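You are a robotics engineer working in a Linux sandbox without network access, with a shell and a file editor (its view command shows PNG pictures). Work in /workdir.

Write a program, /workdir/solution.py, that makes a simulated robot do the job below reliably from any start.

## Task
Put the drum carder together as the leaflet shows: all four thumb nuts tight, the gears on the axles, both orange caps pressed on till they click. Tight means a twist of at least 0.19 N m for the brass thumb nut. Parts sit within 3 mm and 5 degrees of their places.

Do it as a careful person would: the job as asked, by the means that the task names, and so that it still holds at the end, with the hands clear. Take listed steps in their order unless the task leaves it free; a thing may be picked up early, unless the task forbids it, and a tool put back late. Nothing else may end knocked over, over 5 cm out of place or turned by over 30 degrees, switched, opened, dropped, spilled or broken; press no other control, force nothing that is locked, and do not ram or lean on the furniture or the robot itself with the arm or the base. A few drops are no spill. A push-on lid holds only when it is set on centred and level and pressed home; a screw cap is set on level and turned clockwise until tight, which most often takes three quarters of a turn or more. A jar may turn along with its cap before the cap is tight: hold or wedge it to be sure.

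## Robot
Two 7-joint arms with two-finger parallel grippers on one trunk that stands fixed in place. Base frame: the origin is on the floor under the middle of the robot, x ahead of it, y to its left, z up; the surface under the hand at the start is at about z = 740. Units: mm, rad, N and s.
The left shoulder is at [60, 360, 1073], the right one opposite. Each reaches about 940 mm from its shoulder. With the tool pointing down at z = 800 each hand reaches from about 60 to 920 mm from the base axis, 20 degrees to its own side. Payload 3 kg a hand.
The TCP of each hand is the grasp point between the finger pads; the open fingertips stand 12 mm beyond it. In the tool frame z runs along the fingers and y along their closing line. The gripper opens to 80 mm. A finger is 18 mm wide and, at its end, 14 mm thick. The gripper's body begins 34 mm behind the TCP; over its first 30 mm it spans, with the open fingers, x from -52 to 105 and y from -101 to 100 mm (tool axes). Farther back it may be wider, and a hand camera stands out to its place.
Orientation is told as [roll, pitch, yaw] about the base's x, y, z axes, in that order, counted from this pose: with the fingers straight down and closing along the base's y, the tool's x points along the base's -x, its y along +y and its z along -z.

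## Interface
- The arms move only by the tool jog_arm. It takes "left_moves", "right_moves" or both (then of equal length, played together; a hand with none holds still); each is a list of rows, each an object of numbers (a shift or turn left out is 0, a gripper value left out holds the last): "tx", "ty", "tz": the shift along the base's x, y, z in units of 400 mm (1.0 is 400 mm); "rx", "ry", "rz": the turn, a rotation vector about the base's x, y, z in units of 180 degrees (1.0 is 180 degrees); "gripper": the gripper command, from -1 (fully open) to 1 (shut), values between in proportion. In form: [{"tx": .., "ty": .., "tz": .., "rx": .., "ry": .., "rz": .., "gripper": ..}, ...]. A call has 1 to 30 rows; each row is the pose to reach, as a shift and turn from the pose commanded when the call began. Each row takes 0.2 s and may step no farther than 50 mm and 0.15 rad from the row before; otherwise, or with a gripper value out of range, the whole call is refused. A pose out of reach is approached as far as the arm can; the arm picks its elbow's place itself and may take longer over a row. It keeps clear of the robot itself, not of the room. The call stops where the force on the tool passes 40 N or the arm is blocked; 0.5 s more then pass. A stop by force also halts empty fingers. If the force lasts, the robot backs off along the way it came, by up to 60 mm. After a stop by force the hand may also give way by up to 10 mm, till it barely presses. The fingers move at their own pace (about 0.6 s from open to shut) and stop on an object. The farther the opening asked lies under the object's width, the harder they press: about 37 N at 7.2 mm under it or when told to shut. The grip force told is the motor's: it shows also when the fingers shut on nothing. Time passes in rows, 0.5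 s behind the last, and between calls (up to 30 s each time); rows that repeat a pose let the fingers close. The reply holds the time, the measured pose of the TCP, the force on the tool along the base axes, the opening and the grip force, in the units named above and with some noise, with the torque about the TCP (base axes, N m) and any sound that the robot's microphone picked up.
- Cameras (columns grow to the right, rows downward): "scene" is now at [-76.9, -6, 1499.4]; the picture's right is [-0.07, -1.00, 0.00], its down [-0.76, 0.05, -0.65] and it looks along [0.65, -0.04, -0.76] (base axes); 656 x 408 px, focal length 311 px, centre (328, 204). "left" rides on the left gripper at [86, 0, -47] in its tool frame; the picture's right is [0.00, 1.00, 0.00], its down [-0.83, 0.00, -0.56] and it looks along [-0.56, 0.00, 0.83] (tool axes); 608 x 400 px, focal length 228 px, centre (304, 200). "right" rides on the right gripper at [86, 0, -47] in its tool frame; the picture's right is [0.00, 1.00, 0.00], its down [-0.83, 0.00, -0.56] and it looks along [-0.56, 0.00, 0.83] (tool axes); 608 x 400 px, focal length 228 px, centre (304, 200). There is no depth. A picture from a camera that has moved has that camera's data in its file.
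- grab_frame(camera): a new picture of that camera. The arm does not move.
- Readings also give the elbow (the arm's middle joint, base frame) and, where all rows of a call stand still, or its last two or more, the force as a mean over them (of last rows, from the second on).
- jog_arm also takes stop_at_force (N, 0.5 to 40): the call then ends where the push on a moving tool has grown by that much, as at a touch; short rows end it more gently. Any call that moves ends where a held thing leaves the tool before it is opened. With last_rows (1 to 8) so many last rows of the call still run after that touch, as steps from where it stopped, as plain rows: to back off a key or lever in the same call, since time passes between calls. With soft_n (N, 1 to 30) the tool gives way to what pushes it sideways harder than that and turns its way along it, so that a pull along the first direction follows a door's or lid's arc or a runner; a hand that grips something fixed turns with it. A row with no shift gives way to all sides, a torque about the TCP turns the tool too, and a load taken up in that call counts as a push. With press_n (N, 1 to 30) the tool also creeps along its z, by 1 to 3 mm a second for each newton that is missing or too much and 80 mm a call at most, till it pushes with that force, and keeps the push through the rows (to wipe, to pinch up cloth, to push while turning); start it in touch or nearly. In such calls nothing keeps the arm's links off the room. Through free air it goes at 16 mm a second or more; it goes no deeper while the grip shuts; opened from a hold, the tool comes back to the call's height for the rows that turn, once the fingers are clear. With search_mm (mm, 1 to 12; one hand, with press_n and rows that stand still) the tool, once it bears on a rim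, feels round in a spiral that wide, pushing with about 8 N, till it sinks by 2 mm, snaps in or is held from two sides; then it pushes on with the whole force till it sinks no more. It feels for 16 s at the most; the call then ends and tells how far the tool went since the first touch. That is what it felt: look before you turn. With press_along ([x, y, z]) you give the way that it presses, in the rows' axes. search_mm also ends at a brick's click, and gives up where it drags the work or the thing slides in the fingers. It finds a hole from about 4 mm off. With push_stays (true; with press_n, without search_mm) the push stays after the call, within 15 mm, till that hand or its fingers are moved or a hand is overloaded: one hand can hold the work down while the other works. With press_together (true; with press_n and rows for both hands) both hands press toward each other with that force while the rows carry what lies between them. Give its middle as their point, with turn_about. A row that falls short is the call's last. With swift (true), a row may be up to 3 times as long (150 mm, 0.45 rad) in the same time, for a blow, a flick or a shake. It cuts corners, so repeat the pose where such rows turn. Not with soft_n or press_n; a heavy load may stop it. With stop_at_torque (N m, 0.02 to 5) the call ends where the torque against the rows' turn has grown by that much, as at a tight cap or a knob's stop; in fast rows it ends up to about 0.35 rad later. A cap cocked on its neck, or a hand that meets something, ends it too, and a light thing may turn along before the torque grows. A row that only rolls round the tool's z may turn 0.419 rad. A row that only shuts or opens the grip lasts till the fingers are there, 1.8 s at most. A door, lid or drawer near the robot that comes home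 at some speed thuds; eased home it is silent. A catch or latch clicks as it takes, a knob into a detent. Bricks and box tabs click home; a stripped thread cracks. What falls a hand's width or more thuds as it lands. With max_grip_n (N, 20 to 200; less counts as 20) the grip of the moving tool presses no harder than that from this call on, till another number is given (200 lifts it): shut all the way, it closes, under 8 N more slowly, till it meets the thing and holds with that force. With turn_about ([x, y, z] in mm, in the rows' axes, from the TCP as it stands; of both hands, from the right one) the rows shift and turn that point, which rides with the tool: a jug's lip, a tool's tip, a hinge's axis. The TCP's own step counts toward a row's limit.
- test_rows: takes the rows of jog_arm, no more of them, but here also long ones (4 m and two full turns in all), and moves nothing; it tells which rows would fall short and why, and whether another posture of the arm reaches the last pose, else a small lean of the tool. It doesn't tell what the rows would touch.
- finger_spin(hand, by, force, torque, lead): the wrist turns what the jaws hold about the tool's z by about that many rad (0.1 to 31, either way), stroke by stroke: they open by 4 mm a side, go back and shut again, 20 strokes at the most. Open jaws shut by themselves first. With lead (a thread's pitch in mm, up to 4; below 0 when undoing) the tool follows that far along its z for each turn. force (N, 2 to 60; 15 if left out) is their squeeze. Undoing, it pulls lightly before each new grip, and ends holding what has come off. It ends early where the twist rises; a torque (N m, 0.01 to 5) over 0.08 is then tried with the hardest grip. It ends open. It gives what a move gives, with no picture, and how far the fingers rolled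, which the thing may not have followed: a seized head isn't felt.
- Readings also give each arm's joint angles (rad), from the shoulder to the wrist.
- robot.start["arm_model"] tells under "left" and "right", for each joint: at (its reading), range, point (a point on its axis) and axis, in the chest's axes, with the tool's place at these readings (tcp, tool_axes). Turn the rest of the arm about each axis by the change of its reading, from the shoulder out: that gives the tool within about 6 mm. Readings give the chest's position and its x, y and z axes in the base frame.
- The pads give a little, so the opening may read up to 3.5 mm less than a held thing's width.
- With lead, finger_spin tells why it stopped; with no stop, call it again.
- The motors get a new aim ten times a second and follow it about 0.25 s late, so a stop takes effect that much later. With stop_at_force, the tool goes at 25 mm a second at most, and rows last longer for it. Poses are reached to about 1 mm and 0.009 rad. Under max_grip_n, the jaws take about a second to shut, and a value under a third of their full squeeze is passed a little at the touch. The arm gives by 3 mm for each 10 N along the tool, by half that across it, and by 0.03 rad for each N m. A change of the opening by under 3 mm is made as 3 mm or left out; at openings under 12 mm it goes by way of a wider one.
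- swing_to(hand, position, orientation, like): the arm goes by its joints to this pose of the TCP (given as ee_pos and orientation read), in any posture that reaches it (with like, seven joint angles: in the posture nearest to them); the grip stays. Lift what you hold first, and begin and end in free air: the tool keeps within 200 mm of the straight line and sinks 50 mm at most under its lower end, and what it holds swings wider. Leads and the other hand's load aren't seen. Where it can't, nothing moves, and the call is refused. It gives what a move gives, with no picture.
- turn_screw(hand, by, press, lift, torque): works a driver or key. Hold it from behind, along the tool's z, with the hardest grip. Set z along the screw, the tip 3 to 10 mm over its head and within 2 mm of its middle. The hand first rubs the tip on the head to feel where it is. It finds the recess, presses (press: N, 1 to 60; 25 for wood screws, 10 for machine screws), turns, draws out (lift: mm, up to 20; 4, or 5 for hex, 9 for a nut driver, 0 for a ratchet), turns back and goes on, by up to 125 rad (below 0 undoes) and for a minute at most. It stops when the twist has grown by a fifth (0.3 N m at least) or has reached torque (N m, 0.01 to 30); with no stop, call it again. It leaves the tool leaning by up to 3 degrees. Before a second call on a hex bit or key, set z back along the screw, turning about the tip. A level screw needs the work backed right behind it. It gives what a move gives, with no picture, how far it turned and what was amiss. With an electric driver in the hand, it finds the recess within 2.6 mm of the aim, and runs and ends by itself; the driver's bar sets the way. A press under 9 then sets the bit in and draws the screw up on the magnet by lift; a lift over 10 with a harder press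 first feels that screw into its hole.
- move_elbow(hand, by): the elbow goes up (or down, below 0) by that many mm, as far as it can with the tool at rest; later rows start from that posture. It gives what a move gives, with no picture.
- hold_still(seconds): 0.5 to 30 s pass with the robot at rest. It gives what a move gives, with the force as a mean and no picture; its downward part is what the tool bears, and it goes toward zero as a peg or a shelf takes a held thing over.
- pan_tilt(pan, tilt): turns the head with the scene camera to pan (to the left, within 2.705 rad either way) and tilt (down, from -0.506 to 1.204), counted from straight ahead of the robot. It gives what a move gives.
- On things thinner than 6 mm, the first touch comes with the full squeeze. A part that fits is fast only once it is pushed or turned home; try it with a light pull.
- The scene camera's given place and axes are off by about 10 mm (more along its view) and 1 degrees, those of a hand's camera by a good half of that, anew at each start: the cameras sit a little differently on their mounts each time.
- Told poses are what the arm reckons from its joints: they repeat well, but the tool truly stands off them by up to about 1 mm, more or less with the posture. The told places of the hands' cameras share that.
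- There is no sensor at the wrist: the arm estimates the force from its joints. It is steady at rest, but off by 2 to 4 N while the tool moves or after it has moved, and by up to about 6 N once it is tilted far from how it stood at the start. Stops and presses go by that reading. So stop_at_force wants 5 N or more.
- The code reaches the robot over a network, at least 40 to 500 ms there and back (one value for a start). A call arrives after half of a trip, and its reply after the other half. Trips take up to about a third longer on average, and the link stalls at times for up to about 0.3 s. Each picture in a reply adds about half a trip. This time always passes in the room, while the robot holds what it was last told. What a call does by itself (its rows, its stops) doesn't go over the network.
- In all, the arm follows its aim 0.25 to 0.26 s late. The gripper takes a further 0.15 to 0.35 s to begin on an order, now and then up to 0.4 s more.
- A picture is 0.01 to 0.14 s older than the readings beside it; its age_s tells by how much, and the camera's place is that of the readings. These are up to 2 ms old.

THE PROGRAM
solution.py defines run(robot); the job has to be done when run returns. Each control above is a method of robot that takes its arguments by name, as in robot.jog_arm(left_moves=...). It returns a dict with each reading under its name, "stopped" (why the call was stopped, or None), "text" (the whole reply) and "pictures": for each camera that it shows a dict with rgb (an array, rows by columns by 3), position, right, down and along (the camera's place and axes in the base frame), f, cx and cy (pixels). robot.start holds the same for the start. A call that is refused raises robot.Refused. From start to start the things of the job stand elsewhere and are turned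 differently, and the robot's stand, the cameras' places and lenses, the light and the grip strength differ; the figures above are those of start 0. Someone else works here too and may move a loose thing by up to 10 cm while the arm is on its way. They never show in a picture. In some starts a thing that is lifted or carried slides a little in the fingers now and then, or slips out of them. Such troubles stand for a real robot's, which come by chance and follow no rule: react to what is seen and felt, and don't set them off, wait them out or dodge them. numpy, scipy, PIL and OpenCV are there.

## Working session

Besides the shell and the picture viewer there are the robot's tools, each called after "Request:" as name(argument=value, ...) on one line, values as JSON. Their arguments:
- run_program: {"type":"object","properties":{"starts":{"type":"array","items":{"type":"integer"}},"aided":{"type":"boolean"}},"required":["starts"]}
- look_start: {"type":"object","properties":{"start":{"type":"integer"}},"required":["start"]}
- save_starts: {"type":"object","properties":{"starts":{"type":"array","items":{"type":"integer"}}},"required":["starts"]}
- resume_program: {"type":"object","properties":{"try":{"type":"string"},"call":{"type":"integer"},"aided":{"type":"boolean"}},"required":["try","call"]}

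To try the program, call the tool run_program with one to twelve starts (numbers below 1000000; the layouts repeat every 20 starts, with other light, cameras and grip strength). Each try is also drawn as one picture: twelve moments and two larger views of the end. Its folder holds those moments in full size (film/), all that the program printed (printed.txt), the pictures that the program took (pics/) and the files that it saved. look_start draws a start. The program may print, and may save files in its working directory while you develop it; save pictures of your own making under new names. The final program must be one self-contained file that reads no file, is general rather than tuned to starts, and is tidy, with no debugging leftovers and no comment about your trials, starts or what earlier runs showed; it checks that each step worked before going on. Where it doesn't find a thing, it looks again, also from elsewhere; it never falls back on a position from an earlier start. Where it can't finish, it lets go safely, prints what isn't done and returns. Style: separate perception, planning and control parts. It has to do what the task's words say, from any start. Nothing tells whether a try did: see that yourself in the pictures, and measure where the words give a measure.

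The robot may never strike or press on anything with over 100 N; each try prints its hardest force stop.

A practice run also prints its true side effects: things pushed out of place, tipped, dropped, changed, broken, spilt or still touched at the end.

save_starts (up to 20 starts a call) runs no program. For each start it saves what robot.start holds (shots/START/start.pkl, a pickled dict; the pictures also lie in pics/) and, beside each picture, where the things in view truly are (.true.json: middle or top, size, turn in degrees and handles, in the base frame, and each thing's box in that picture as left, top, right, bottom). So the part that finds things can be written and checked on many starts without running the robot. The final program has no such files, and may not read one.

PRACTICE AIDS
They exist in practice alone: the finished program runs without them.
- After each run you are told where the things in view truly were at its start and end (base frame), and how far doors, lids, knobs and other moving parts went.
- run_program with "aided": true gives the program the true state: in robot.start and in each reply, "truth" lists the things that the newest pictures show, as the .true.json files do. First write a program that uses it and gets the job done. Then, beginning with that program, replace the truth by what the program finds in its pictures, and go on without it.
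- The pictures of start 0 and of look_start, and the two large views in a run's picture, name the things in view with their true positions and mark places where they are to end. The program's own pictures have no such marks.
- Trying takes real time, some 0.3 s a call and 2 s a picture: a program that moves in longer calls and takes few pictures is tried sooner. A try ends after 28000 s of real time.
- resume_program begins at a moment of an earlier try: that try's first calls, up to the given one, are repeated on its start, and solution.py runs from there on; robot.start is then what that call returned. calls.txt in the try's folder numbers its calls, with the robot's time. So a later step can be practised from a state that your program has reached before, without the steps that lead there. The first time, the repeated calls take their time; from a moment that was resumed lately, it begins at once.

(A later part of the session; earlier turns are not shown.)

```bash
cd /workdir && ls dev dev/src && wc -l dev/src/*.py && cat dev/src/a_geometry.py
```

```text
dev:
base.py
cal0.py
exp_ctl.py
last.sh
m1.txt
m_survey.txt
mk.sh
mk2.sh
off.py
quiet.txt
sheet.py
src
src_old
state_111.2.pkl
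state_156.5.pkl
state_208.3.pkl
state_23.8.pkl
state_255.2.pkl
state_295.9.pkl
state_302.9.pkl
state_338.0.pkl
state_352.4.pkl
state_378.9.pkl
state_407.8.pkl
state_41.9.pkl
state_418.8.pkl
state_447.4.pkl
state_475.6.pkl
state_48.3.pkl
state_49.0.pkl
state_567.0.pkl
state_631.9.pkl
state_677.1.pkl
state_722.7.pkl
state_745.2.pkl
state_75.5.pkl
state_790.6.pkl
state_817.6.pkl
state_833.2.pkl
state_838.4.pkl
state_870.8.pkl
state_885.6.pkl
state_886.1.pkl
state_89.7.pkl
state_964.8.pkl
t1.py
tools.py

dev/src:
a_geometry.py
b_models.py
c_edges.py
d_calibration.py
e_finding.py
e_scene.py
f_reach.py
g_planner.py
h_control.py
  294 dev/src/a_geometry.py
  187 dev/src/b_models.py
  196 dev/src/c_edges.py
   63 dev/src/d_calibration.py
  123 dev/src/e_finding.py
  139 dev/src/e_scene.py
   98 dev/src/f_reach.py
  251 dev/src/g_planner.py
   63 dev/src/h_control.py
 1414 total
import copy
import functools
import itertools
from dataclasses import dataclass, replace

import cv2
import numpy as np
from scipy.ndimage import maximum_filter
from scipy.optimize import least_squares
from scipy.spatial import ConvexHull
from scipy.spatial.transform import Rotation


# =====================================================================================
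# Geometry: poses are 4 x 4 matrices, lengths are in mm
# =====================================================================================

EX, EY, EZ = np.eye(3)


def unit(v):
    v = np.asarray(v, float)
    return v / np.maximum(np.linalg.norm(v, axis=-1, keepdims=True), 1e-12)


def pose(position=(0, 0, 0), rotation=np.eye(3)):
    T = np.eye(4)
    T[:3, :3], T[:3, 3] = rotation, position
    return T


def shift(x=0.0, y=0.0, z=0.0):
    return pose((x, y, z))


def turn(axis, degrees):
    return pose(rotation=Rotation.from_rotvec(unit(axis) * np.radians(degrees)).as_matrix())


def inverse(T):
    return pose(-T[:3, :3].T @ T[:3, 3], T[:3, :3].T)


def apply(T, points):
    return np.asarray(points, float) @ T[:3, :3].T + T[:3, 3]


def moved(T, offset):
    """T shifted along the base axes."""
    return pose(T[:3, 3] + offset, T[:3, :3])


def twisted(T, twist):
    """T shifted by twist[:3] and turned about its own origin by twist[3:], in base axes."""
    return pose(T[:3, 3] + twist[:3], Rotation.from_rotvec(twist[3:]).as_matrix() @ T[:3, :3])


def twist_between(A, B):
    return np.r_[B[:3, 3] - A[:3, 3], Rotation.from_matrix(B[:3, :3] @ A[:3, :3].T).as_rotvec()]


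def gap(A, B):
    """Distance in mm and angle in degrees between two poses."""
    twist = twist_between(A, B)
    return np.linalg.norm(twist[:3]), np.degrees(np.linalg.norm(twist[3:]))


def angle(a, b):
    return np.degrees(np.arccos(np.clip(unit(a) @ unit(b), -1, 1)))


def heading(v):
    return np.degrees(np.arctan2(v[1], v[0]))


def wrap(degrees):
    return (degrees + 180) % 360 - 180


def nearest_rotation(M):
    u, _, vt = np.linalg.svd(M)
    return u @ vt


def aligned(T, own_axis, direction):
    """T turned about its origin by the least angle that lays own_axis along direction."""
    now = T[:3, :3] @ own_axis
    normal = np.cross(now, unit(direction))
    if np.linalg.norm(normal) < 1e-9:
        normal = np.cross(now, np.roll(np.abs(now), 1) + [0.3, 0.2, 0.1])
    return twisted(T, np.r_[0, 0, 0, unit(normal) * np.radians(angle(now, direction))])


def spread(length, step):
    """Evenly spaced midpoints of an interval that is centred on zero."""
    count = max(1, int(round(length / step)))
    return ((np.arange(count) + 0.5) / count - 0.5) * length


class Box:
    """A block between two limits on each axis. Only outlined solids have edges to match."""

    def __init__(self, x, y, z, colour=None, outlined=True):
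        limits = np.array([x, y, z], float)
        self.centre, self.half = limits.mean(1), np.abs(limits[:, 1] - limits[:, 0]) / 2
        self.colour, self.outlined, self.volume = colour, outlined, 8 * self.half.prod()

    def distance(self, points):
        q = np.abs(points - self.centre) - self.half
        return np.linalg.norm(np.maximum(q, 0), axis=-1) + np.minimum(q.max(-1), 0)

    def blocks(self, points, eye):
        ray = eye - points
        ray = np.where(np.abs(ray) < 1e-9, 1e-9, ray)
        a = (self.centre - self.half - points) / ray
        b = (self.centre + self.half - points) / ray
        return np.maximum(np.minimum(a, b).max(-1), 0) < np.minimum(np.maximum(a, b).min(-1), 1)

    def surface(self, step):
        """Points on the faces, with their normals."""
        points, normals = [], []
        for k, side in itertools.product(range(3), (-1, 1)):
            axes = [[side * h] if i == k else spread(2 * h, step) for i, h in enumerate(self.half)]
            grid = np.stack(np.meshgrid(*axes), -1).reshape(-1, 3)
            points.append(self.centre + grid)
            normals.append(np.tile(side * np.eye(3)[k], (len(grid), 1)))
        return np.vstack(points), np.vstack(normals)

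    def hull(self, step):
        """Points on the faces, edges and corners."""
        axes = [np.linspace(-h, h, int(np.ceil(2 * h / step)) + 1) for h in self.half]
        grid = np.stack(np.meshgrid(*axes), -1).reshape(-1, 3)
        return self.centre + grid[(np.abs(grid) > self.half - 1e-6).any(1)]

    def edges(self, eye, step):
        """Edges that face the eye: points, tangents, outward directions, and if on the outline."""
        found = []
        for k, si, sj in itertools.product(range(3), (-1, 1), (-1, 1)):
            i, j = (k + 1) % 3, (k + 2) % 3
            ni, nj, along = si * np.eye(3)[i], sj * np.eye(3)[j], np.eye(3)[k]
            points = (self.centre + ni * self.half[i] + nj * self.half[j]
                      + spread(2 * self.half[k] - 1, step)[:, None] * along)
            found.append(facing_edge(points, along, ni, nj, 2 * self.half[j], 2 * self.half[i], eye))
        return found


class Rod:
    """A cylinder along axis 0, 1 or 2, between two limits, through the point centre."""

    def __init__(self, axis, radius, limits, centre=(0, 0, 0), colour=None, outlined=True, ends=(-1, 1)):
        self.axis, self.a, self.b = np.roll(np.eye(3), -axis, 0)
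        self.radius, self.half = radius, abs(limits[1] - limits[0]) / 2
        self.centre = np.array(centre, float)
        self.centre[axis] = np.mean(limits)
        self.colour, self.outlined, self.ends = colour, outlined, ends
        self.volume = 2 * np.pi * radius ** 2 * self.half

    def distance(self, points):
        d = points - self.centre
        q = np.stack([np.hypot(d @ self.a, d @ self.b) - self.radius, np.abs(d @ self.axis) - self.half], -1)
        return np.linalg.norm(np.maximum(q, 0), axis=-1) + np.minimum(q.max(-1), 0)

    def blocks(self, points, eye):
        frame = np.stack([self.a, self.b, self.axis], 1)
        start, ray = (points - self.centre) @ frame, (eye - points) @ frame
        ray = np.where(np.abs(ray) < 1e-9, 1e-9, ray)
        square = (ray[..., :2] ** 2).sum(-1)
        middle = -(start[..., :2] * ray[..., :2]).sum(-1) / square
        reach = middle ** 2 - ((start[..., :2] ** 2).sum(-1) - self.radius ** 2) / square
        root = np.sqrt(np.maximum(reach, 0))
        a, b = (-self.half - start[..., 2]) / ray[..., 2], (self.half - start[..., 2]) / ray[..., 2]
        first = np.maximum(np.maximum(middle - root, np.minimum(a, b)), 0)
        return (reach > 0) & (first < np.minimum(np.minimum(middle + root, np.maximum(a, b)), 1))

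    def ring(self, radius, step):
        turns = spread(2 * np.pi, min(step / max(radius, 1e-6), 0.55))
        return np.cos(turns)[:, None] * self.a + np.sin(turns)[:, None] * self.b

    def surface(self, step):
        out = self.ring(self.radius, step)
        levels = spread(2 * self.half, step)
        points = [self.centre + out * self.radius + h * self.axis for h in levels]
        normals = [out] * len(levels)
        for side, r in itertools.product((-1, 1), spread(self.radius, step) + self.radius / 2):
            points.append(self.centre + self.ring(r, step) * r + side * self.half * self.axis)
            normals.append(np.tile(side * self.axis, (len(points[-1]), 1)))
        return np.vstack(points), np.vstack(normals)

    def hull(self, step):
        rim = self.centre + self.ring(self.radius, step) * self.radius
        return np.vstack([self.surface(step)[0], rim + self.half * self.axis, rim - self.half * self.axis])

    def edges(self, eye, step):
        out = self.ring(self.radius, step)
        found = [facing_edge(self.centre + out * self.radius + side * self.half * self.axis,
                             np.cross(self.axis, out), out, side * self.axis,
                             2 * self.half, 2 * self.radius, eye) for side in self.ends]
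        x, y = (eye - self.centre) @ self.a, (eye - self.centre) @ self.b
        if np.hypot(x, y) > 1.2 * self.radius:
            for side in (-1, 1):
                t = np.arctan2(y, x) + side * np.arccos(self.radius / np.hypot(x, y))
                normal = np.cos(t) * self.a + np.sin(t) * self.b
                points = self.centre + normal * self.radius + spread(2 * self.half, step)[:, None] * self.axis
                found.append(np.hstack([points, np.tile(np.r_[self.axis, normal, 1], (len(points), 1))]))
        return found


def facing_edge(points, tangent, n1, n2, width1, width2, eye):
    """Rows of point, tangent, outward direction and outline flag for an edge between two faces.

    A crease is left out where one of its faces is too narrow in view to tell its edges apart."""
    tangent, n1, n2 = (np.broadcast_to(v, points.shape) for v in (tangent, n1, n2))
    sight = eye - points
    distance = np.linalg.norm(sight, axis=1)
    w1, w2 = ((n * sight).sum(1) * w / distance ** 2 for n, w in ((n1, width1), (n2, width2)))
    outline = (w1 > 0) != (w2 > 0)
    keep = outline | (np.minimum(w1, w2) > 0.013)
    return np.hstack([points, tangent, unit(n1 + n2), outline[:, None]])[keep]


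class Mark:
    """An outline on a face: a hole's mouth or the border of an inlay."""

    def __init__(self, points, tangents, normal):
        self.centre = points.mean(0)
        self.offsets, self.tangents, self.normal = points - self.centre, tangents, np.array(normal, float)

    @classmethod
    def circle(cls, centre, normal, radius):
        rod = Rod(int(np.argmax(np.abs(normal))), radius, (0, 0))
        out = rod.ring(radius, 2.0)
        return cls(np.array(centre, float) + out * radius, np.cross(rod.axis, out), normal)

    @classmethod
    def line(cls, corners, normal, step=4.0):
        points, tangents = [], []
        for a, b in zip(np.array(corners[:-1], float), np.array(corners[1:], float)):
            places = spread(np.linalg.norm(b - a) - 1, step)
            points.append((a + b) / 2 + places[:, None] * unit(b - a))
            tangents.append(np.tile(unit(b - a), (len(places), 1)))
        return cls(np.vstack(points), np.vstack(tangents), normal)

    def edges(self, eye, step):
        points = self.centre + self.offsets
        rows = np.hstack([points, self.tangents, np.tile(np.r_[self.normal, 0], (len(points), 1))])
        return [rows[unit(eye - points) @ self.normal > 0.3]]


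class Shape:
    """A rigid thing made of solids, with marks on their faces and cuts where edges are missing."""

    def __init__(self, solids, marks=(), cuts=(), bulk=(), step=4.0, grain=6.0):
        self.solids, self.marks, self.cuts, self.step = list(solids), list(marks), list(cuts), step
        self.bulk = list(bulk)
        self.body = self.solids + self.bulk
        self.points = np.vstack([s.hull(grain) for s in self.body])
        self.low, self.high = self.points.min(0), self.points.max(0)
        self.centre = (self.low + self.high) / 2
        self.radius = np.linalg.norm(self.points - self.centre, axis=1).max()

    @classmethod
    def joined(cls, pieces):
        """One shape out of pairs of a shape and its offset."""
        def gathered(name):
            found = [(copy.copy(item), offset) for shape, offset in pieces for item in getattr(shape, name)]
            for item, offset in found:
                item.centre = item.centre + offset
            return [item for item, _ in found]
        return cls(*map(gathered, ("solids", "marks", "cuts", "bulk")), step=5.0)

    def distance(self, points):
        return np.min([s.distance(points) for s in self.body], 0)

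    def blocks(self, points, eye):
        return np.any([s.blocks(points, eye) for s in self.solids], 0)

    def edges(self, eye):
        """The edge samples that the shape itself does not hide from the eye."""
        rows = np.vstack([e for s in self.solids if s.outlined for e in s.edges(eye, self.step)]
                         + [np.zeros((0, 10))])
        for cut in self.cuts:
            rows = rows[cut.distance(rows[:, :3]) > 0]
        rows = np.vstack([rows] + [e for m in self.marks for e in m.edges(eye, self.step)])
        return rows[~self.blocks(rows[:, :3] + 0.6 * rows[:, 6:9], eye)]

    def resting_sides(self):
        """The shape's own directions that can point down on a flat top, but for tall stances."""
        mass = np.average([s.centre for s in self.solids], 0, [s.volume for s in self.solids])
        hull, sides = ConvexHull(self.points - mass), []
        for corners, plane in zip(hull.points[hull.simplices], hull.equations):
            shares = np.linalg.lstsq(corners.T, plane[:3], rcond=None)[0]
            if shares.min() > -1e-9 and -plane[3] < 47 and all(angle(plane[:3], side) > 5 for side in sides):
                sides.append(plane[:3])
        return sides
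```

```bash
cd /workdir && cat dev/src/b_models.py
```

```text
# =====================================================================================
# The kit and the hand. The carder's frame lies on top of the base, amid the four studs:
# x runs from the chute to the brush, y from the front to the back, z up. Every part is
# described as it stands in the finished carder, about an origin of its own.
# =====================================================================================

UP, DOWN, FRONT = (0, 0, 1), (0, 0, -1), (0, -1, 0)
SIDES = (-1, 1)
STUD_X, STUD_Y, STUD_TOP = 76.0, 34.0, 102.0
PIN_X, PIN_Y, PIN_TOP = -102.0, 12.0, 12.0
SMALL_AXLE_X, LARGE_AXLE_X, AXLE_Z, AXLE_TIP = -51.0, 18.0, 56.5, -90.5
BOARD_THICKNESS = 7.0


def holes(places, half_height, radius=3.2):
    return [Mark.circle((x, y, s * half_height), (0, 0, s), radius) for x, y in places for s in SIDES]


def base_shape():
    solids = [Box((-122, 122), (-52, 52), (-14.5, 0), "wood")]
    solids += [Rod(2, 2.9, (0, STUD_TOP), (sx * STUD_X, sy * STUD_Y, 0), ends=(1,)) for sx in SIDES for sy in SIDES]
    solids += [Rod(2, 2.9, (0, PIN_TOP), (PIN_X, s * PIN_Y, 0), ends=(1,)) for s in SIDES]
    label = Mark.line([(x, -52, z) for x, z in ((-36, -14), (36, -14), (36, -3.5), (-36, -3.5), (-36, -14))], -EY)
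    return Shape(solids, [label], bulk=[Box((-115, 115), (-45, 45), (-20, -14.5))], step=5.0)


def wall_shape():
    marks, notches = holes([(-STUD_X, 0), (STUD_X, 0)], 31), []
    for x, s in itertools.product((SMALL_AXLE_X, LARGE_AXLE_X), SIDES):
        notches.append(Box((x - 5.4, x + 5.4), (-8, 8), (20.5, 32)))
        marks.append(Mark.line([(x + s * 5.4, -7, 31), (x + s * 5.4, 7, 31)], UP))
        marks.append(Mark.line([(x + a, s * 7, z) for a, z in ((-11.5, 31), (-11.5, 12), (11.5, 12), (11.5, 31))], s * EY))
    return Shape([Box((-88, 88), (-7, 7), (-31, 31), "walnut")], marks, notches)


def rail_shape():
    return Shape([Box((-88, 88), (-7, 7), (-7, 7), "green")], holes([(-STUD_X, 0), (STUD_X, 0)], 7))


def cross_bar_shape(colour, blade):
    return Shape([Box((-7, 7), (-44, 44), (-5, 5), colour), blade], holes([(0, -STUD_Y), (0, STUD_Y)], 5))


def chute_shape():
    return Shape([Box((-14, 14), (-22, 22), (0, 32.5), "wood"), Box((-20, 38), (-25, 25), (32.5, 34), "steel")]
                 + [Box((-20, 20), (s * 23.5, s * 25), (34, 44), "steel") for s in SIDES], step=3.0)


def drum_shape(radius, colour):
    """radius is that of the wooden core. Cloth and wire teeth lie around it."""
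    return Shape([Rod(1, radius + 1.3, (-22, 22), colour=colour), Rod(1, radius, (-24.1, 24.1), colour="wood"),
                  Rod(1, 8, (-25.3, 25.3), outlined=False),
                  Rod(1, 4.7, (AXLE_TIP + 0.5, -25.3), ends=(-1,)), Rod(1, 4.7, (25.3, 42), ends=(1,))],
                 bulk=[Rod(1, radius + 6, (-25, 25))], step=3.0)


def gear_shape(radius, colour, crank=()):
    solids = [Rod(1, radius, (-5.1, 5.1), colour=colour)]
    solids += [Rod(1, 10.8, (s * 5, s * 17.7), colour=colour, ends=(s,)) for s in SIDES]
    return Shape(solids + list(crank), [Mark.circle((0, s * 17.7, 0), s * EY, 5) for s in SIDES], step=3.0)


def crank_solids():
    return [Box((-6, 6), (-17.7, -12.5), (-45.5, -8), "black"),
            Rod(1, 6.7, (-47.5, -17.7), (0, 0, -39.2), "wood", ends=(-1,))]


def nut_shape():
    return Shape([Rod(2, 12.5, (-2.3, 7), colour="brass"), Rod(2, 7, (-7, -2.3), colour="brass", ends=(-1,))],
                 holes([(0, 0)], 7, 2.7), step=2.5)


def cap_shape():
    return Shape([Rod(1, 8.3, (-8, 8), colour="orange")], [Mark.circle((0, 8, 0), EY, 5.3)], step=2.0)


def cradle(x, y, half_width, near, far, height):
    return [Box((x - half_width, x + half_width), (y + s * near, y + s * far), (0, height)) for s in SIDES]


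# The kit's board, the racks on it and the leaflet that leans behind them, about the middle of the board's top.
BOARD = Shape([Box((-299.5, 299.5), (-274.5, 274.5), (-BOARD_THICKNESS, 0))], step=15.0, grain=600.0)
RACKS = Shape([Box((-286, -203), (-42, 28), (0, 13))]
              + cradle(-156.3, -6.5, 29, 41, 49.5, 7) + cradle(-151, -198, 44.5, 14, 22, 7)
              + cradle(231.5, 35, 13, 29, 37, 53) + cradle(261, -149, 13, 29, 37, 33)
              + cradle(71, -198, 19, 7.3, 13.2, 53.5) + cradle(171, -198, 19, 7.3, 13.2, 53.5))
LEAFLET = Shape([Box((-218, 222), (0, 315), (-80, 0))], grain=600.0)
LEAFLET_ON_BOARD = shift(0, 100, 0) @ turn(EX, 60)
TABLE = Shape([Box((-900, 900), (-900, 900), (-200, -BOARD_THICKNESS))], grain=1800.0)


@dataclass(eq=False)
class Kind:
    """What is known of a part before it is seen."""
    name: str
    shape: Shape
    seats: list = ()            # its places in the carder
    racks: list = ()            # its poses on the board, if it has a rack
    pinches: list = ()          # where it can be held: point, closing axis, width and how much less well
    entry: float = 0.0          # how far from its seat it first meets the studs, the walls or the axle
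    way: tuple = UP             # the side from which it goes on
    early: float = 0.0          # how far short of its seat it may be let go
    thread: float = 0.0         # how far from its seat it has to be screwed on
    axis: np.ndarray = None     # the axis about which it looks and fits the same
    turns: list = ()            # other ways round in which it fits
    leanings: tuple = ()        # degrees by which it may lean on a step

    def resting_poses(self):
        sides = self.shape.resting_sides() + [apply(turn(EX, lean), DOWN) for lean in self.leanings]
        if self.axis is not None:
            sides = {round(float(side @ self.axis) * 8): side for side in sides}.values()
        return [aligned(np.eye(4), side, DOWN) for side in sides]

    def spun(self, T):
        """Poses that come to the same as T."""
        if self.axis is None:
            return [T]
        level = np.cross(EZ, T[:3, :3] @ self.axis)
        T = aligned(T, EX, np.sign(level @ T[:3, 0] + 1e-9) * level) if np.linalg.norm(level) > 0.02 else T
        return [T @ turn(self.axis, degrees) for degrees in range(0, 360, 15)]

    def alike(self, A, B, mm=7, degrees=15):
        """Whether two poses come to nearly the same for this part."""
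        turned = gap(A, B)[1] if self.axis is None else angle(A[:3, :3] @ self.axis, B[:3, :3] @ self.axis)
        return gap(A, B)[0] < mm and turned < degrees


BASE = Kind("base", base_shape(), racks=[shift(19.5, 0, 20)])
WALL = Kind("side wall", wall_shape(), [(0, s * STUD_Y, 31) for s in SIDES],
            [shift(x, -7.5, 34) @ turn(EZ, 90) for x in (-221.5, -267.5)],
            [((x, 0, 21), EY, 14, abs(x) / 60) for x in (0, -25, 40)], entry=STUD_TOP)
CHUTE = Kind("feed chute", chute_shape(), [(PIN_X, 0, 0)],
             pinches=[((x, 0, 39), EY, 50, (x + 8) / 30) for x in (-8, 0, 8)], entry=PIN_TOP)
SMALL_DRUM = Kind("small drum", drum_shape(14.1, "blue"), [(SMALL_AXLE_X, 0, AXLE_Z)], [shift(261, -149, 30)],
                  [((0, 0, 0), EX, 40.2, 0)], entry=27, axis=EY)
LARGE_DRUM = Kind("large drum", drum_shape(40.1, "red"), [(LARGE_AXLE_X, 0, AXLE_Z)], [shift(231.5, 35, 50)],
                  [((0, 0, 25), EY, 50, 0)], entry=53, axis=EY)
RAIL = Kind("bearing rail", rail_shape(), [(0, s * STUD_Y, 69) for s in SIDES],
            [shift(x, -7.5, 14) @ turn(EZ, 90) for x in (-136.3, -176.3)],
            [((x, 0, 3), EY, 14, abs(x) / 120) for x in (-77, -36, 36, 77)], entry=40, early=10, turns=[turn(EZ, 180)])
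BAR_PINCHES = [((0, s * 36, 0), EX, 14, 0) for s in SIDES]
GUARD = Kind("drum guard", cross_bar_shape("red", Box((7, 28), (-25, 25), (-5, 0), "red")),
             [(-STUD_X, 0, 81)], [shift(-186, -198.5, 12)], BAR_PINCHES, entry=26, early=4)
BRUSH = Kind("brush bar", cross_bar_shape("wood", Box((-14, -7), (-23, 23), (-4, 3), "black")),
             [(STUD_X, 0, 81)], [shift(-118, -198.5, 12)], BAR_PINCHES, entry=26, early=4)
NUT = Kind("thumb nut", nut_shape(), [(sx * STUD_X, sy * STUD_Y, 93) for sx in SIDES for sy in SIDES],
           pinches=[((0, 0, 2.3), EY, 25, 0)], entry=16, thread=7, axis=EZ, leanings=(22, 50))
BLACK_GEAR = Kind("crank gear", gear_shape(23.6, "black", crank_solids()), [(LARGE_AXLE_X, -59, AXLE_Z)],
                  [shift(171, -198, 52.3)], [((0, 0, 0), apply(turn(EY, degrees), EX), 47.2, 0) for degrees in range(0, 180, 12)],
                  entry=49, way=FRONT, turns=[turn(EY, degrees) for degrees in range(12, 360, 12)])
WHITE_GEAR = Kind("white gear", gear_shape(44.8, "white"), [(SMALL_AXLE_X, -59, AXLE_Z)], [shift(71, -198, 52.3)],
                  [((0, 0, 34), EY, 10.2, 0)], entry=49, way=FRONT, early=26, axis=EY, turns=[turn(EZ, 180)])
CAP = Kind("axle cap", cap_shape(), [(x, -85.5, AXLE_Z) for x in (SMALL_AXLE_X, LARGE_AXLE_X)],
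           [shift(x, -124.5, 8.3) for x in (-164.8, -214.8)],
           [((0, y, 0), EX, 16.6, -y / 20) for y in (-1, -4)], entry=13, way=FRONT, axis=EY)
STEPS = [WALL, CHUTE, SMALL_DRUM, LARGE_DRUM, RAIL, GUARD, BRUSH, NUT, BLACK_GEAR, WHITE_GEAR, CAP]


@functools.lru_cache(None)
def finger_shape(width):
    """Both fingers in the tool frame."""
    solids = []
    for s, inner in itertools.product(SIDES, [width / 2]):
        solids += [Box((-9, 9), (s * inner, s * (inner + 14)), (-6, 12)),
                   Box((-9.5, 9.5), (s * (inner + 7), s * (inner + 20)), (-14, -6)),
                   Box((-10, 10), (s * (inner + 11), s * (inner + 25)), (-22, -14)),
                   Box((-10.5, 10.5), (s * (inner + 8), s * (inner + 26)), (-34, -22))]
    return Shape(solids)


def pad_outline(width):
    """The edges of the finger pads that the hand's camera sees, in the tool frame."""
    marks = []
    for s in SIDES:
        for normal, *ends in ((EX, (8.9, 2, 10.25), (8.9, 12, 10.25)), (EX, (8.9, 9.3, 9.2), (8.9, 9.3, -4.2)),
                              (EX, (8.9, 14.33, 8.2), (8.9, 14.33, -4.2)), (-EZ, (8.9, 7.97, -5.25), (-7.7, 7.97, -5.25)),
                              (-EZ, (-7.73, 2, -5.25), (-7.73, 7.5, -5.25))):
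            marks.append(Mark.line([(x, s * (width / 2 + y), z) for x, y, z in ends], normal, 1.0))
    return Shape([Box((-1, 1), (-1, 1), (-40, -38), outlined=False)], marks)


PALM = Shape([Box((-21, 21), (-101, 101), (-50, -34)), Box((-26, 26), (-102, 102), (-75, -50)),
              Box((-32, 32), (-102, 102), (-104, -75)), Box((-52, -26), (-18, 18), (-82, -45)),
              Box((78, 107), (-15, 15), (-84, -49)), Box((26, 78), (-15, 15), (-110, -60)),
              Rod(2, 48, (-150, -104)), Rod(2, 85, (-260, -150))], grain=25.0)
```

```bash
cd /workdir && cat dev/src/c_edges.py dev/src/d_calibration.py
```

```text
# =====================================================================================
# Perception: cameras
# =====================================================================================

CAMERA_MOUNT = shift(86, 0, -47) @ turn(EZ, 90) @ turn(EX, -34.2)
PALM_FACE = Shape([Box((-21, 21), (-101, 101), (-36, -34))], grain=300.0)


def slipped(error):
    return twisted(np.eye(4), error)


class Camera:
    """How a camera truly sits, as a shift and turn from its told place, in its own axes."""

    def __init__(self):
        self.error = np.zeros(6)

    @property
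    def error(self):
        return self._error

    @error.setter
    def error(self, error):
        self._error, self.slip = error, slipped(error)


class View:
    """One picture, with the place of its camera and of the hand that carries it."""

    def __init__(self, picture, camera, tool=None, width=80.0):
        self.rgb = np.asarray(picture["rgb"], np.uint8)
        self.told = pose(picture["position"], nearest_rotation(
            np.column_stack([picture["right"], picture["down"], picture["along"]])))
        self.f, self.centre = float(picture["f"]), np.array([picture["cx"], picture["cy"]]) - 0.5
        self.size = np.array(self.rgb.shape[1::-1])
        self.camera, self.tool, self.width = camera, tool, width
        self.carried, self.cache = [], {}

    def frame(self, error=None):
        return self.told @ (self.camera.slip if error is None else slipped(error))

    @property
    def eye(self):
        return self.frame()[:3, 3]

    def project(self, points):
        """Pixels and depths of points in the base frame."""
        T = self.frame()
        local = (np.asarray(points, float) - T[:3, 3]) @ T[:3, :3]
        depth = local[..., 2]
        return self.centre + self.f * local[..., :2] / np.maximum(depth, 1.0)[..., None], depth

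    def rays(self, pixels, error=None):
        flat = (np.asarray(pixels, float) - self.centre) / self.f
        return unit(np.concatenate([flat, np.ones_like(flat[..., :1])], -1) @ self.frame(error)[:3, :3].T)

    def at_height(self, pixels, z):
        rays = self.rays(pixels)
        return self.eye + rays * ((z - self.eye[2]) / np.minimum(rays[..., 2], -1e-3))[..., None]

    def contains(self, pixels, depth, margin=3):
        return (depth > 20) & ((pixels >= margin) & (pixels < self.size - 1 - margin)).all(-1)

    def remembered(self, name, make):
        if name not in self.cache:
            self.cache[name] = make()
        return self.cache[name]

    @property
    def tones(self):
        """Brightness and two colour differences, lightly smoothed, for finding edges."""
        def make():
            root = np.sqrt(self.rgb.astype(np.float32) + 12)
            r, g, b = cv2.split(root * (10 / np.median(root)))
            return cv2.merge([cv2.GaussianBlur((r + g + b) / 3, (0, 0), 0.5),
                              cv2.GaussianBlur(r - g, (0, 0), 0.7), cv2.GaussianBlur((r + g) / 2 - b, (0, 0), 0.7) * 0.7])
        return self.remembered("tones", make)

    def covered(self, things):
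        """True where the picture shows one of the things, given as pairs of shape and pose."""
        mask = np.zeros(self.rgb.shape[:2], np.uint8)
        for shape, T in things:
            for solid in shape.solids:
                pixels, depth = self.project(apply(T, solid.hull(300.0)))
                if depth.max() > 0 and np.abs(pixels).max() < 1e5:
                    cv2.fillConvexPoly(mask, cv2.convexHull(np.round(pixels).astype(np.int32)), 1)
        return cv2.dilate(mask, np.ones((7, 7), np.uint8)) > 0

    @property
    def own_hand(self):
        """True where the picture shows the fingers or the gripper's body."""
        hand = [finger_shape(round(self.width)), PALM_FACE]
        return self.remembered("hand", lambda: self.covered([] if self.tool is None else [(s, self.tool) for s in hand]))

    def shows(self, points, others=()):
        """Which points lie in the picture, hidden neither by the hand nor by the others."""
        pixels, depth = self.project(points)
        shown = self.contains(pixels, depth)
        columns, rows = np.round(pixels[shown]).astype(int).T
        shown[shown] = ~self.own_hand[rows, columns]
        eye = self.eye
        for shape, T in others:
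            if shown.any():
                back = inverse(T)
                shown[shown] = ~shape.blocks(apply(back, points[shown]), apply(back, eye))
        return shown


def sample(image, pixels):
    flat = pixels.reshape(-1, 2).astype(np.float32)
    padded = np.resize(flat, (-(-len(flat) // 256) * 256, 2)).reshape(-1, 256, 2)
    values = cv2.remap(image, padded[..., 0], padded[..., 1], cv2.INTER_LINEAR, borderMode=cv2.BORDER_REPLICATE)
    return values.reshape((-1,) + image.shape[2:])[:len(flat)].reshape(pixels.shape[:-1] + image.shape[2:])


# =====================================================================================
# Perception: fitting a shape to the edges in the pictures
# =====================================================================================

class EdgeSearch:
    """The picture's edges that lie near a shape's edges, searched across each of them."""
    PEAKS, STRIDE, FAINT = 4, 0.5, 0.14

    def __init__(self, view, shape, T, others, reach):
        rows = shape.edges(apply(inverse(T), view.eye))
        points = apply(T, rows[:, :3])
        lifted = points + 0.6 * rows[:, 6:9] @ T[:3, :3].T
        pixels, _ = view.project(points)
        along = view.project(points + 0.5 * rows[:, 3:6] @ T[:3, :3].T)[0] - pixels
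        others = list(others) + [load for load in view.carried if load[0] is not shape]
        keep = view.shows(lifted, others) & (np.linalg.norm(along, axis=1) > 0.08)
        self.view, self.local, self.pixels = view, rows[keep, :3], pixels[keep]
        if not keep.any():
            return
        along = unit(along[keep])
        self.across = np.column_stack([-along[:, 1], along[:, 0]])
        steps = np.arange(-reach - 1.5, reach + 1.6, self.STRIDE)
        grid = (self.pixels[:, None, None] + steps[:, None, None] * self.across[:, None, None]
                + np.array([-1.6, -0.8, 0, 0.8, 1.6])[:, None] * along[:, None, None])
        profile = sample(view.tones, grid).mean(2)
        slope = np.linalg.norm(profile[:, 3:] - profile[:, :-3], axis=2) / (3 * self.STRIDE)
        left, middle, right = slope[:, :-2], slope[:, 1:-1], slope[:, 2:]
        places = (steps[2:-3] + self.STRIDE / 2
                  + self.STRIDE * np.clip(0.5 * (right - left) / np.maximum(2 * middle - left - right, 1e-6), -1, 1))
        height = np.where((middle >= left) & (middle > right), middle, 0)
        best = np.argsort(-height, 1)[:, :self.PEAKS]
        height = np.take_along_axis(height, best, 1)
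        self.places = np.take_along_axis(places, best, 1)
        self.strength = height ** 2 / (height ** 2 + self.FAINT ** 2) * np.sqrt(height / (height[:, :1] + 1e-6))

    def misfit(self, T, blur, local=None):
        """Distance of each sample to its likely edge, its weight, and its derivative by a twist of T."""
        points = apply(T, self.local if local is None else local)
        pixels, depth = self.view.project(points)
        away = self.places - ((pixels - self.pixels) * self.across).sum(1)[:, None]
        belief = self.strength * np.exp(-0.5 * (away / blur) ** 2)
        total = belief.sum(1)
        flat = (pixels - self.view.centre) / self.view.f
        push = np.column_stack([self.across, -(self.across * flat).sum(1)]) * (self.view.f / depth)[:, None]
        push = push @ self.view.frame()[:3, :3].T
        return ((belief * away).sum(1) / (total + 1e-9), total / (total + 0.25),
                np.hstack([push, np.cross(points - T[:3, 3], push)]))


@dataclass
class Fit:
    pose: np.ndarray
    score: float
    count: int
    spread: np.ndarray


def fit_edges(shape, start, views, others=(), slack=(5, 5, 5, 5, 5, 5), reaches=(5, 3, 2), expected=None, axes=np.eye(3)):
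    """The pose near start at which the shape's edges match the pictures best.

    slack is how far the pose may lie from the expected one (mm and degrees along the base axes).
    The score is the share of the edges that were found, between 0 and 1."""
    axes = np.kron(np.eye(2), axes)
    stiffness = axes @ np.diag(1 / (np.array(slack, float) * np.r_[1, 1, 1, np.radians([1, 1, 1])]) ** 2) @ axes.T
    expected = start if expected is None else expected
    T, searches, normal = start, [], stiffness
    for reach in reaches:
        searches = [s for s in (EdgeSearch(v, shape, T, others, reach) for v in views) if len(s.local)]
        if not searches:
            return Fit(start, 0.0, 0, np.array(slack, float))
        for blur in np.geomspace(0.6 * reach, max(0.3 * reach, 0.7), 5):
            away, weight, change = (np.concatenate(x) for x in zip(*(s.misfit(T, blur) for s in searches)))
            weighted = change * weight[:, None]
            normal = weighted.T @ change + stiffness
            T = twisted(T, np.linalg.solve(normal, weighted.T @ away + stiffness @ twist_between(T, expected)))
    weight = np.concatenate([s.misfit(T, 0.7)[1] for s in searches])
    doubt = np.sqrt(np.diag(axes.T @ np.linalg.inv(normal) @ axes))
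    return Fit(T, float(weight.mean() / 0.8), len(weight), np.r_[doubt[:3], np.degrees(doubt[3:])])


# =====================================================================================
# Perception: how a hand's camera sits, from the fingers and from points that pictures share
# =====================================================================================

def features(view):
    def make():
        grey = cv2.GaussianBlur(cv2.cvtColor(view.rgb, cv2.COLOR_RGB2GRAY).astype(np.float32), (0, 0), 0.4)
        grey = np.clip(150 * (grey / np.median(grey)) ** 0.7, 0, 255).astype(np.uint8)
        detector = cv2.SIFT_create(contrastThreshold=0.02, enable_precise_upscale=True)
        keys, descriptors = detector.detectAndCompute(grey, (~view.own_hand).astype(np.uint8))
        return np.array([key.pt for key in keys]), descriptors
    return view.remembered("features", make)


def shared_points(a, b):
    (pixels_a, looks_a), (pixels_b, looks_b) = features(a), features(b)
    if min(len(pixels_a), len(pixels_b)) < 2:
        return np.zeros((0, 2)), np.zeros((0, 2))
    matches = [m for m, second in cv2.BFMatcher().knnMatch(looks_a, looks_b, k=2) if m.distance < 0.72 * second.distance]
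    return pixels_a[[m.queryIdx for m in matches]], pixels_b[[m.trainIdx for m in matches]]


def ray_gaps(error, pairs):
    """For each pair of pictures, by how many pixels the rays to the shared points miss each other."""
    gaps = []
    for a, b, pixels_a, pixels_b in pairs:
        baseline = unit(b.frame(error)[:3, 3] - a.frame(error)[:3, 3])
        rays_b = b.rays(pixels_b, error)
        normal_a, normal_b = np.cross(baseline, a.rays(pixels_a, error)), np.cross(baseline, rays_b)
        gaps.append(a.f * (normal_a * rays_b).sum(1) / np.sqrt((normal_a ** 2 + normal_b ** 2).sum(1) + 1e-9))
    return gaps


def pads_seen(views):
    """Where the point between the pads lies in the camera's axes, or None if they aren't made out.

    The mean of the pictures keeps the fingers and blurs all else."""
    mean = copy.copy(views[0])
    mean.rgb = np.mean([view.rgb for view in views], 0).astype(np.uint8)
    mean.told, mean.tool, mean.cache = CAMERA_MOUNT, None, {}
    fit = fit_edges(pad_outline(mean.width), np.eye(4), [mean], slack=(4, 4, 4, 0.1, 0.1, 0.1), reaches=(8, 4, 2, 2))
    return apply(inverse(mean.frame()), fit.pose[:3, 3]) if fit.score > 0.7 else None


def calibrate(camera, views):
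    """Sets the camera's error from pictures with one finger opening. Returns whether that worked."""
    pairs = [(a, b, *shared_points(a, b)) for a, b in itertools.combinations(views, 2) if gap(a.told, b.told)[0] > 30]
    pairs = [pair for pair in pairs if len(pair[2]) >= 5]
    usual, tcp = np.array([6, 6, 6, 0.015, 0.015, 0.015]), inverse(CAMERA_MOUNT)[:3, 3]
    pads, agreeing = None, []

    def misfit(error):
        off = [] if pads is None else [20 * (apply(inverse(slipped(error)), tcp) - pads)]
        return np.concatenate(ray_gaps(error, agreeing) + off + [0.3 * error / usual])

    for limit in (12, 4, 2, 1.5):
        agreeing = [(a, b, pixels_a[np.abs(off) < limit], pixels_b[np.abs(off) < limit])
                    for (a, b, pixels_a, pixels_b), off in zip(pairs, ray_gaps(camera.error, pairs))]
        pads = pads_seen(views) if limit < 4 else None
        camera.error = least_squares(misfit, camera.error, loss="soft_l1", f_scale=0.3, x_scale=usual).x
    return pads is not None and sum(len(pair[2]) for pair in agreeing) >= 60
```

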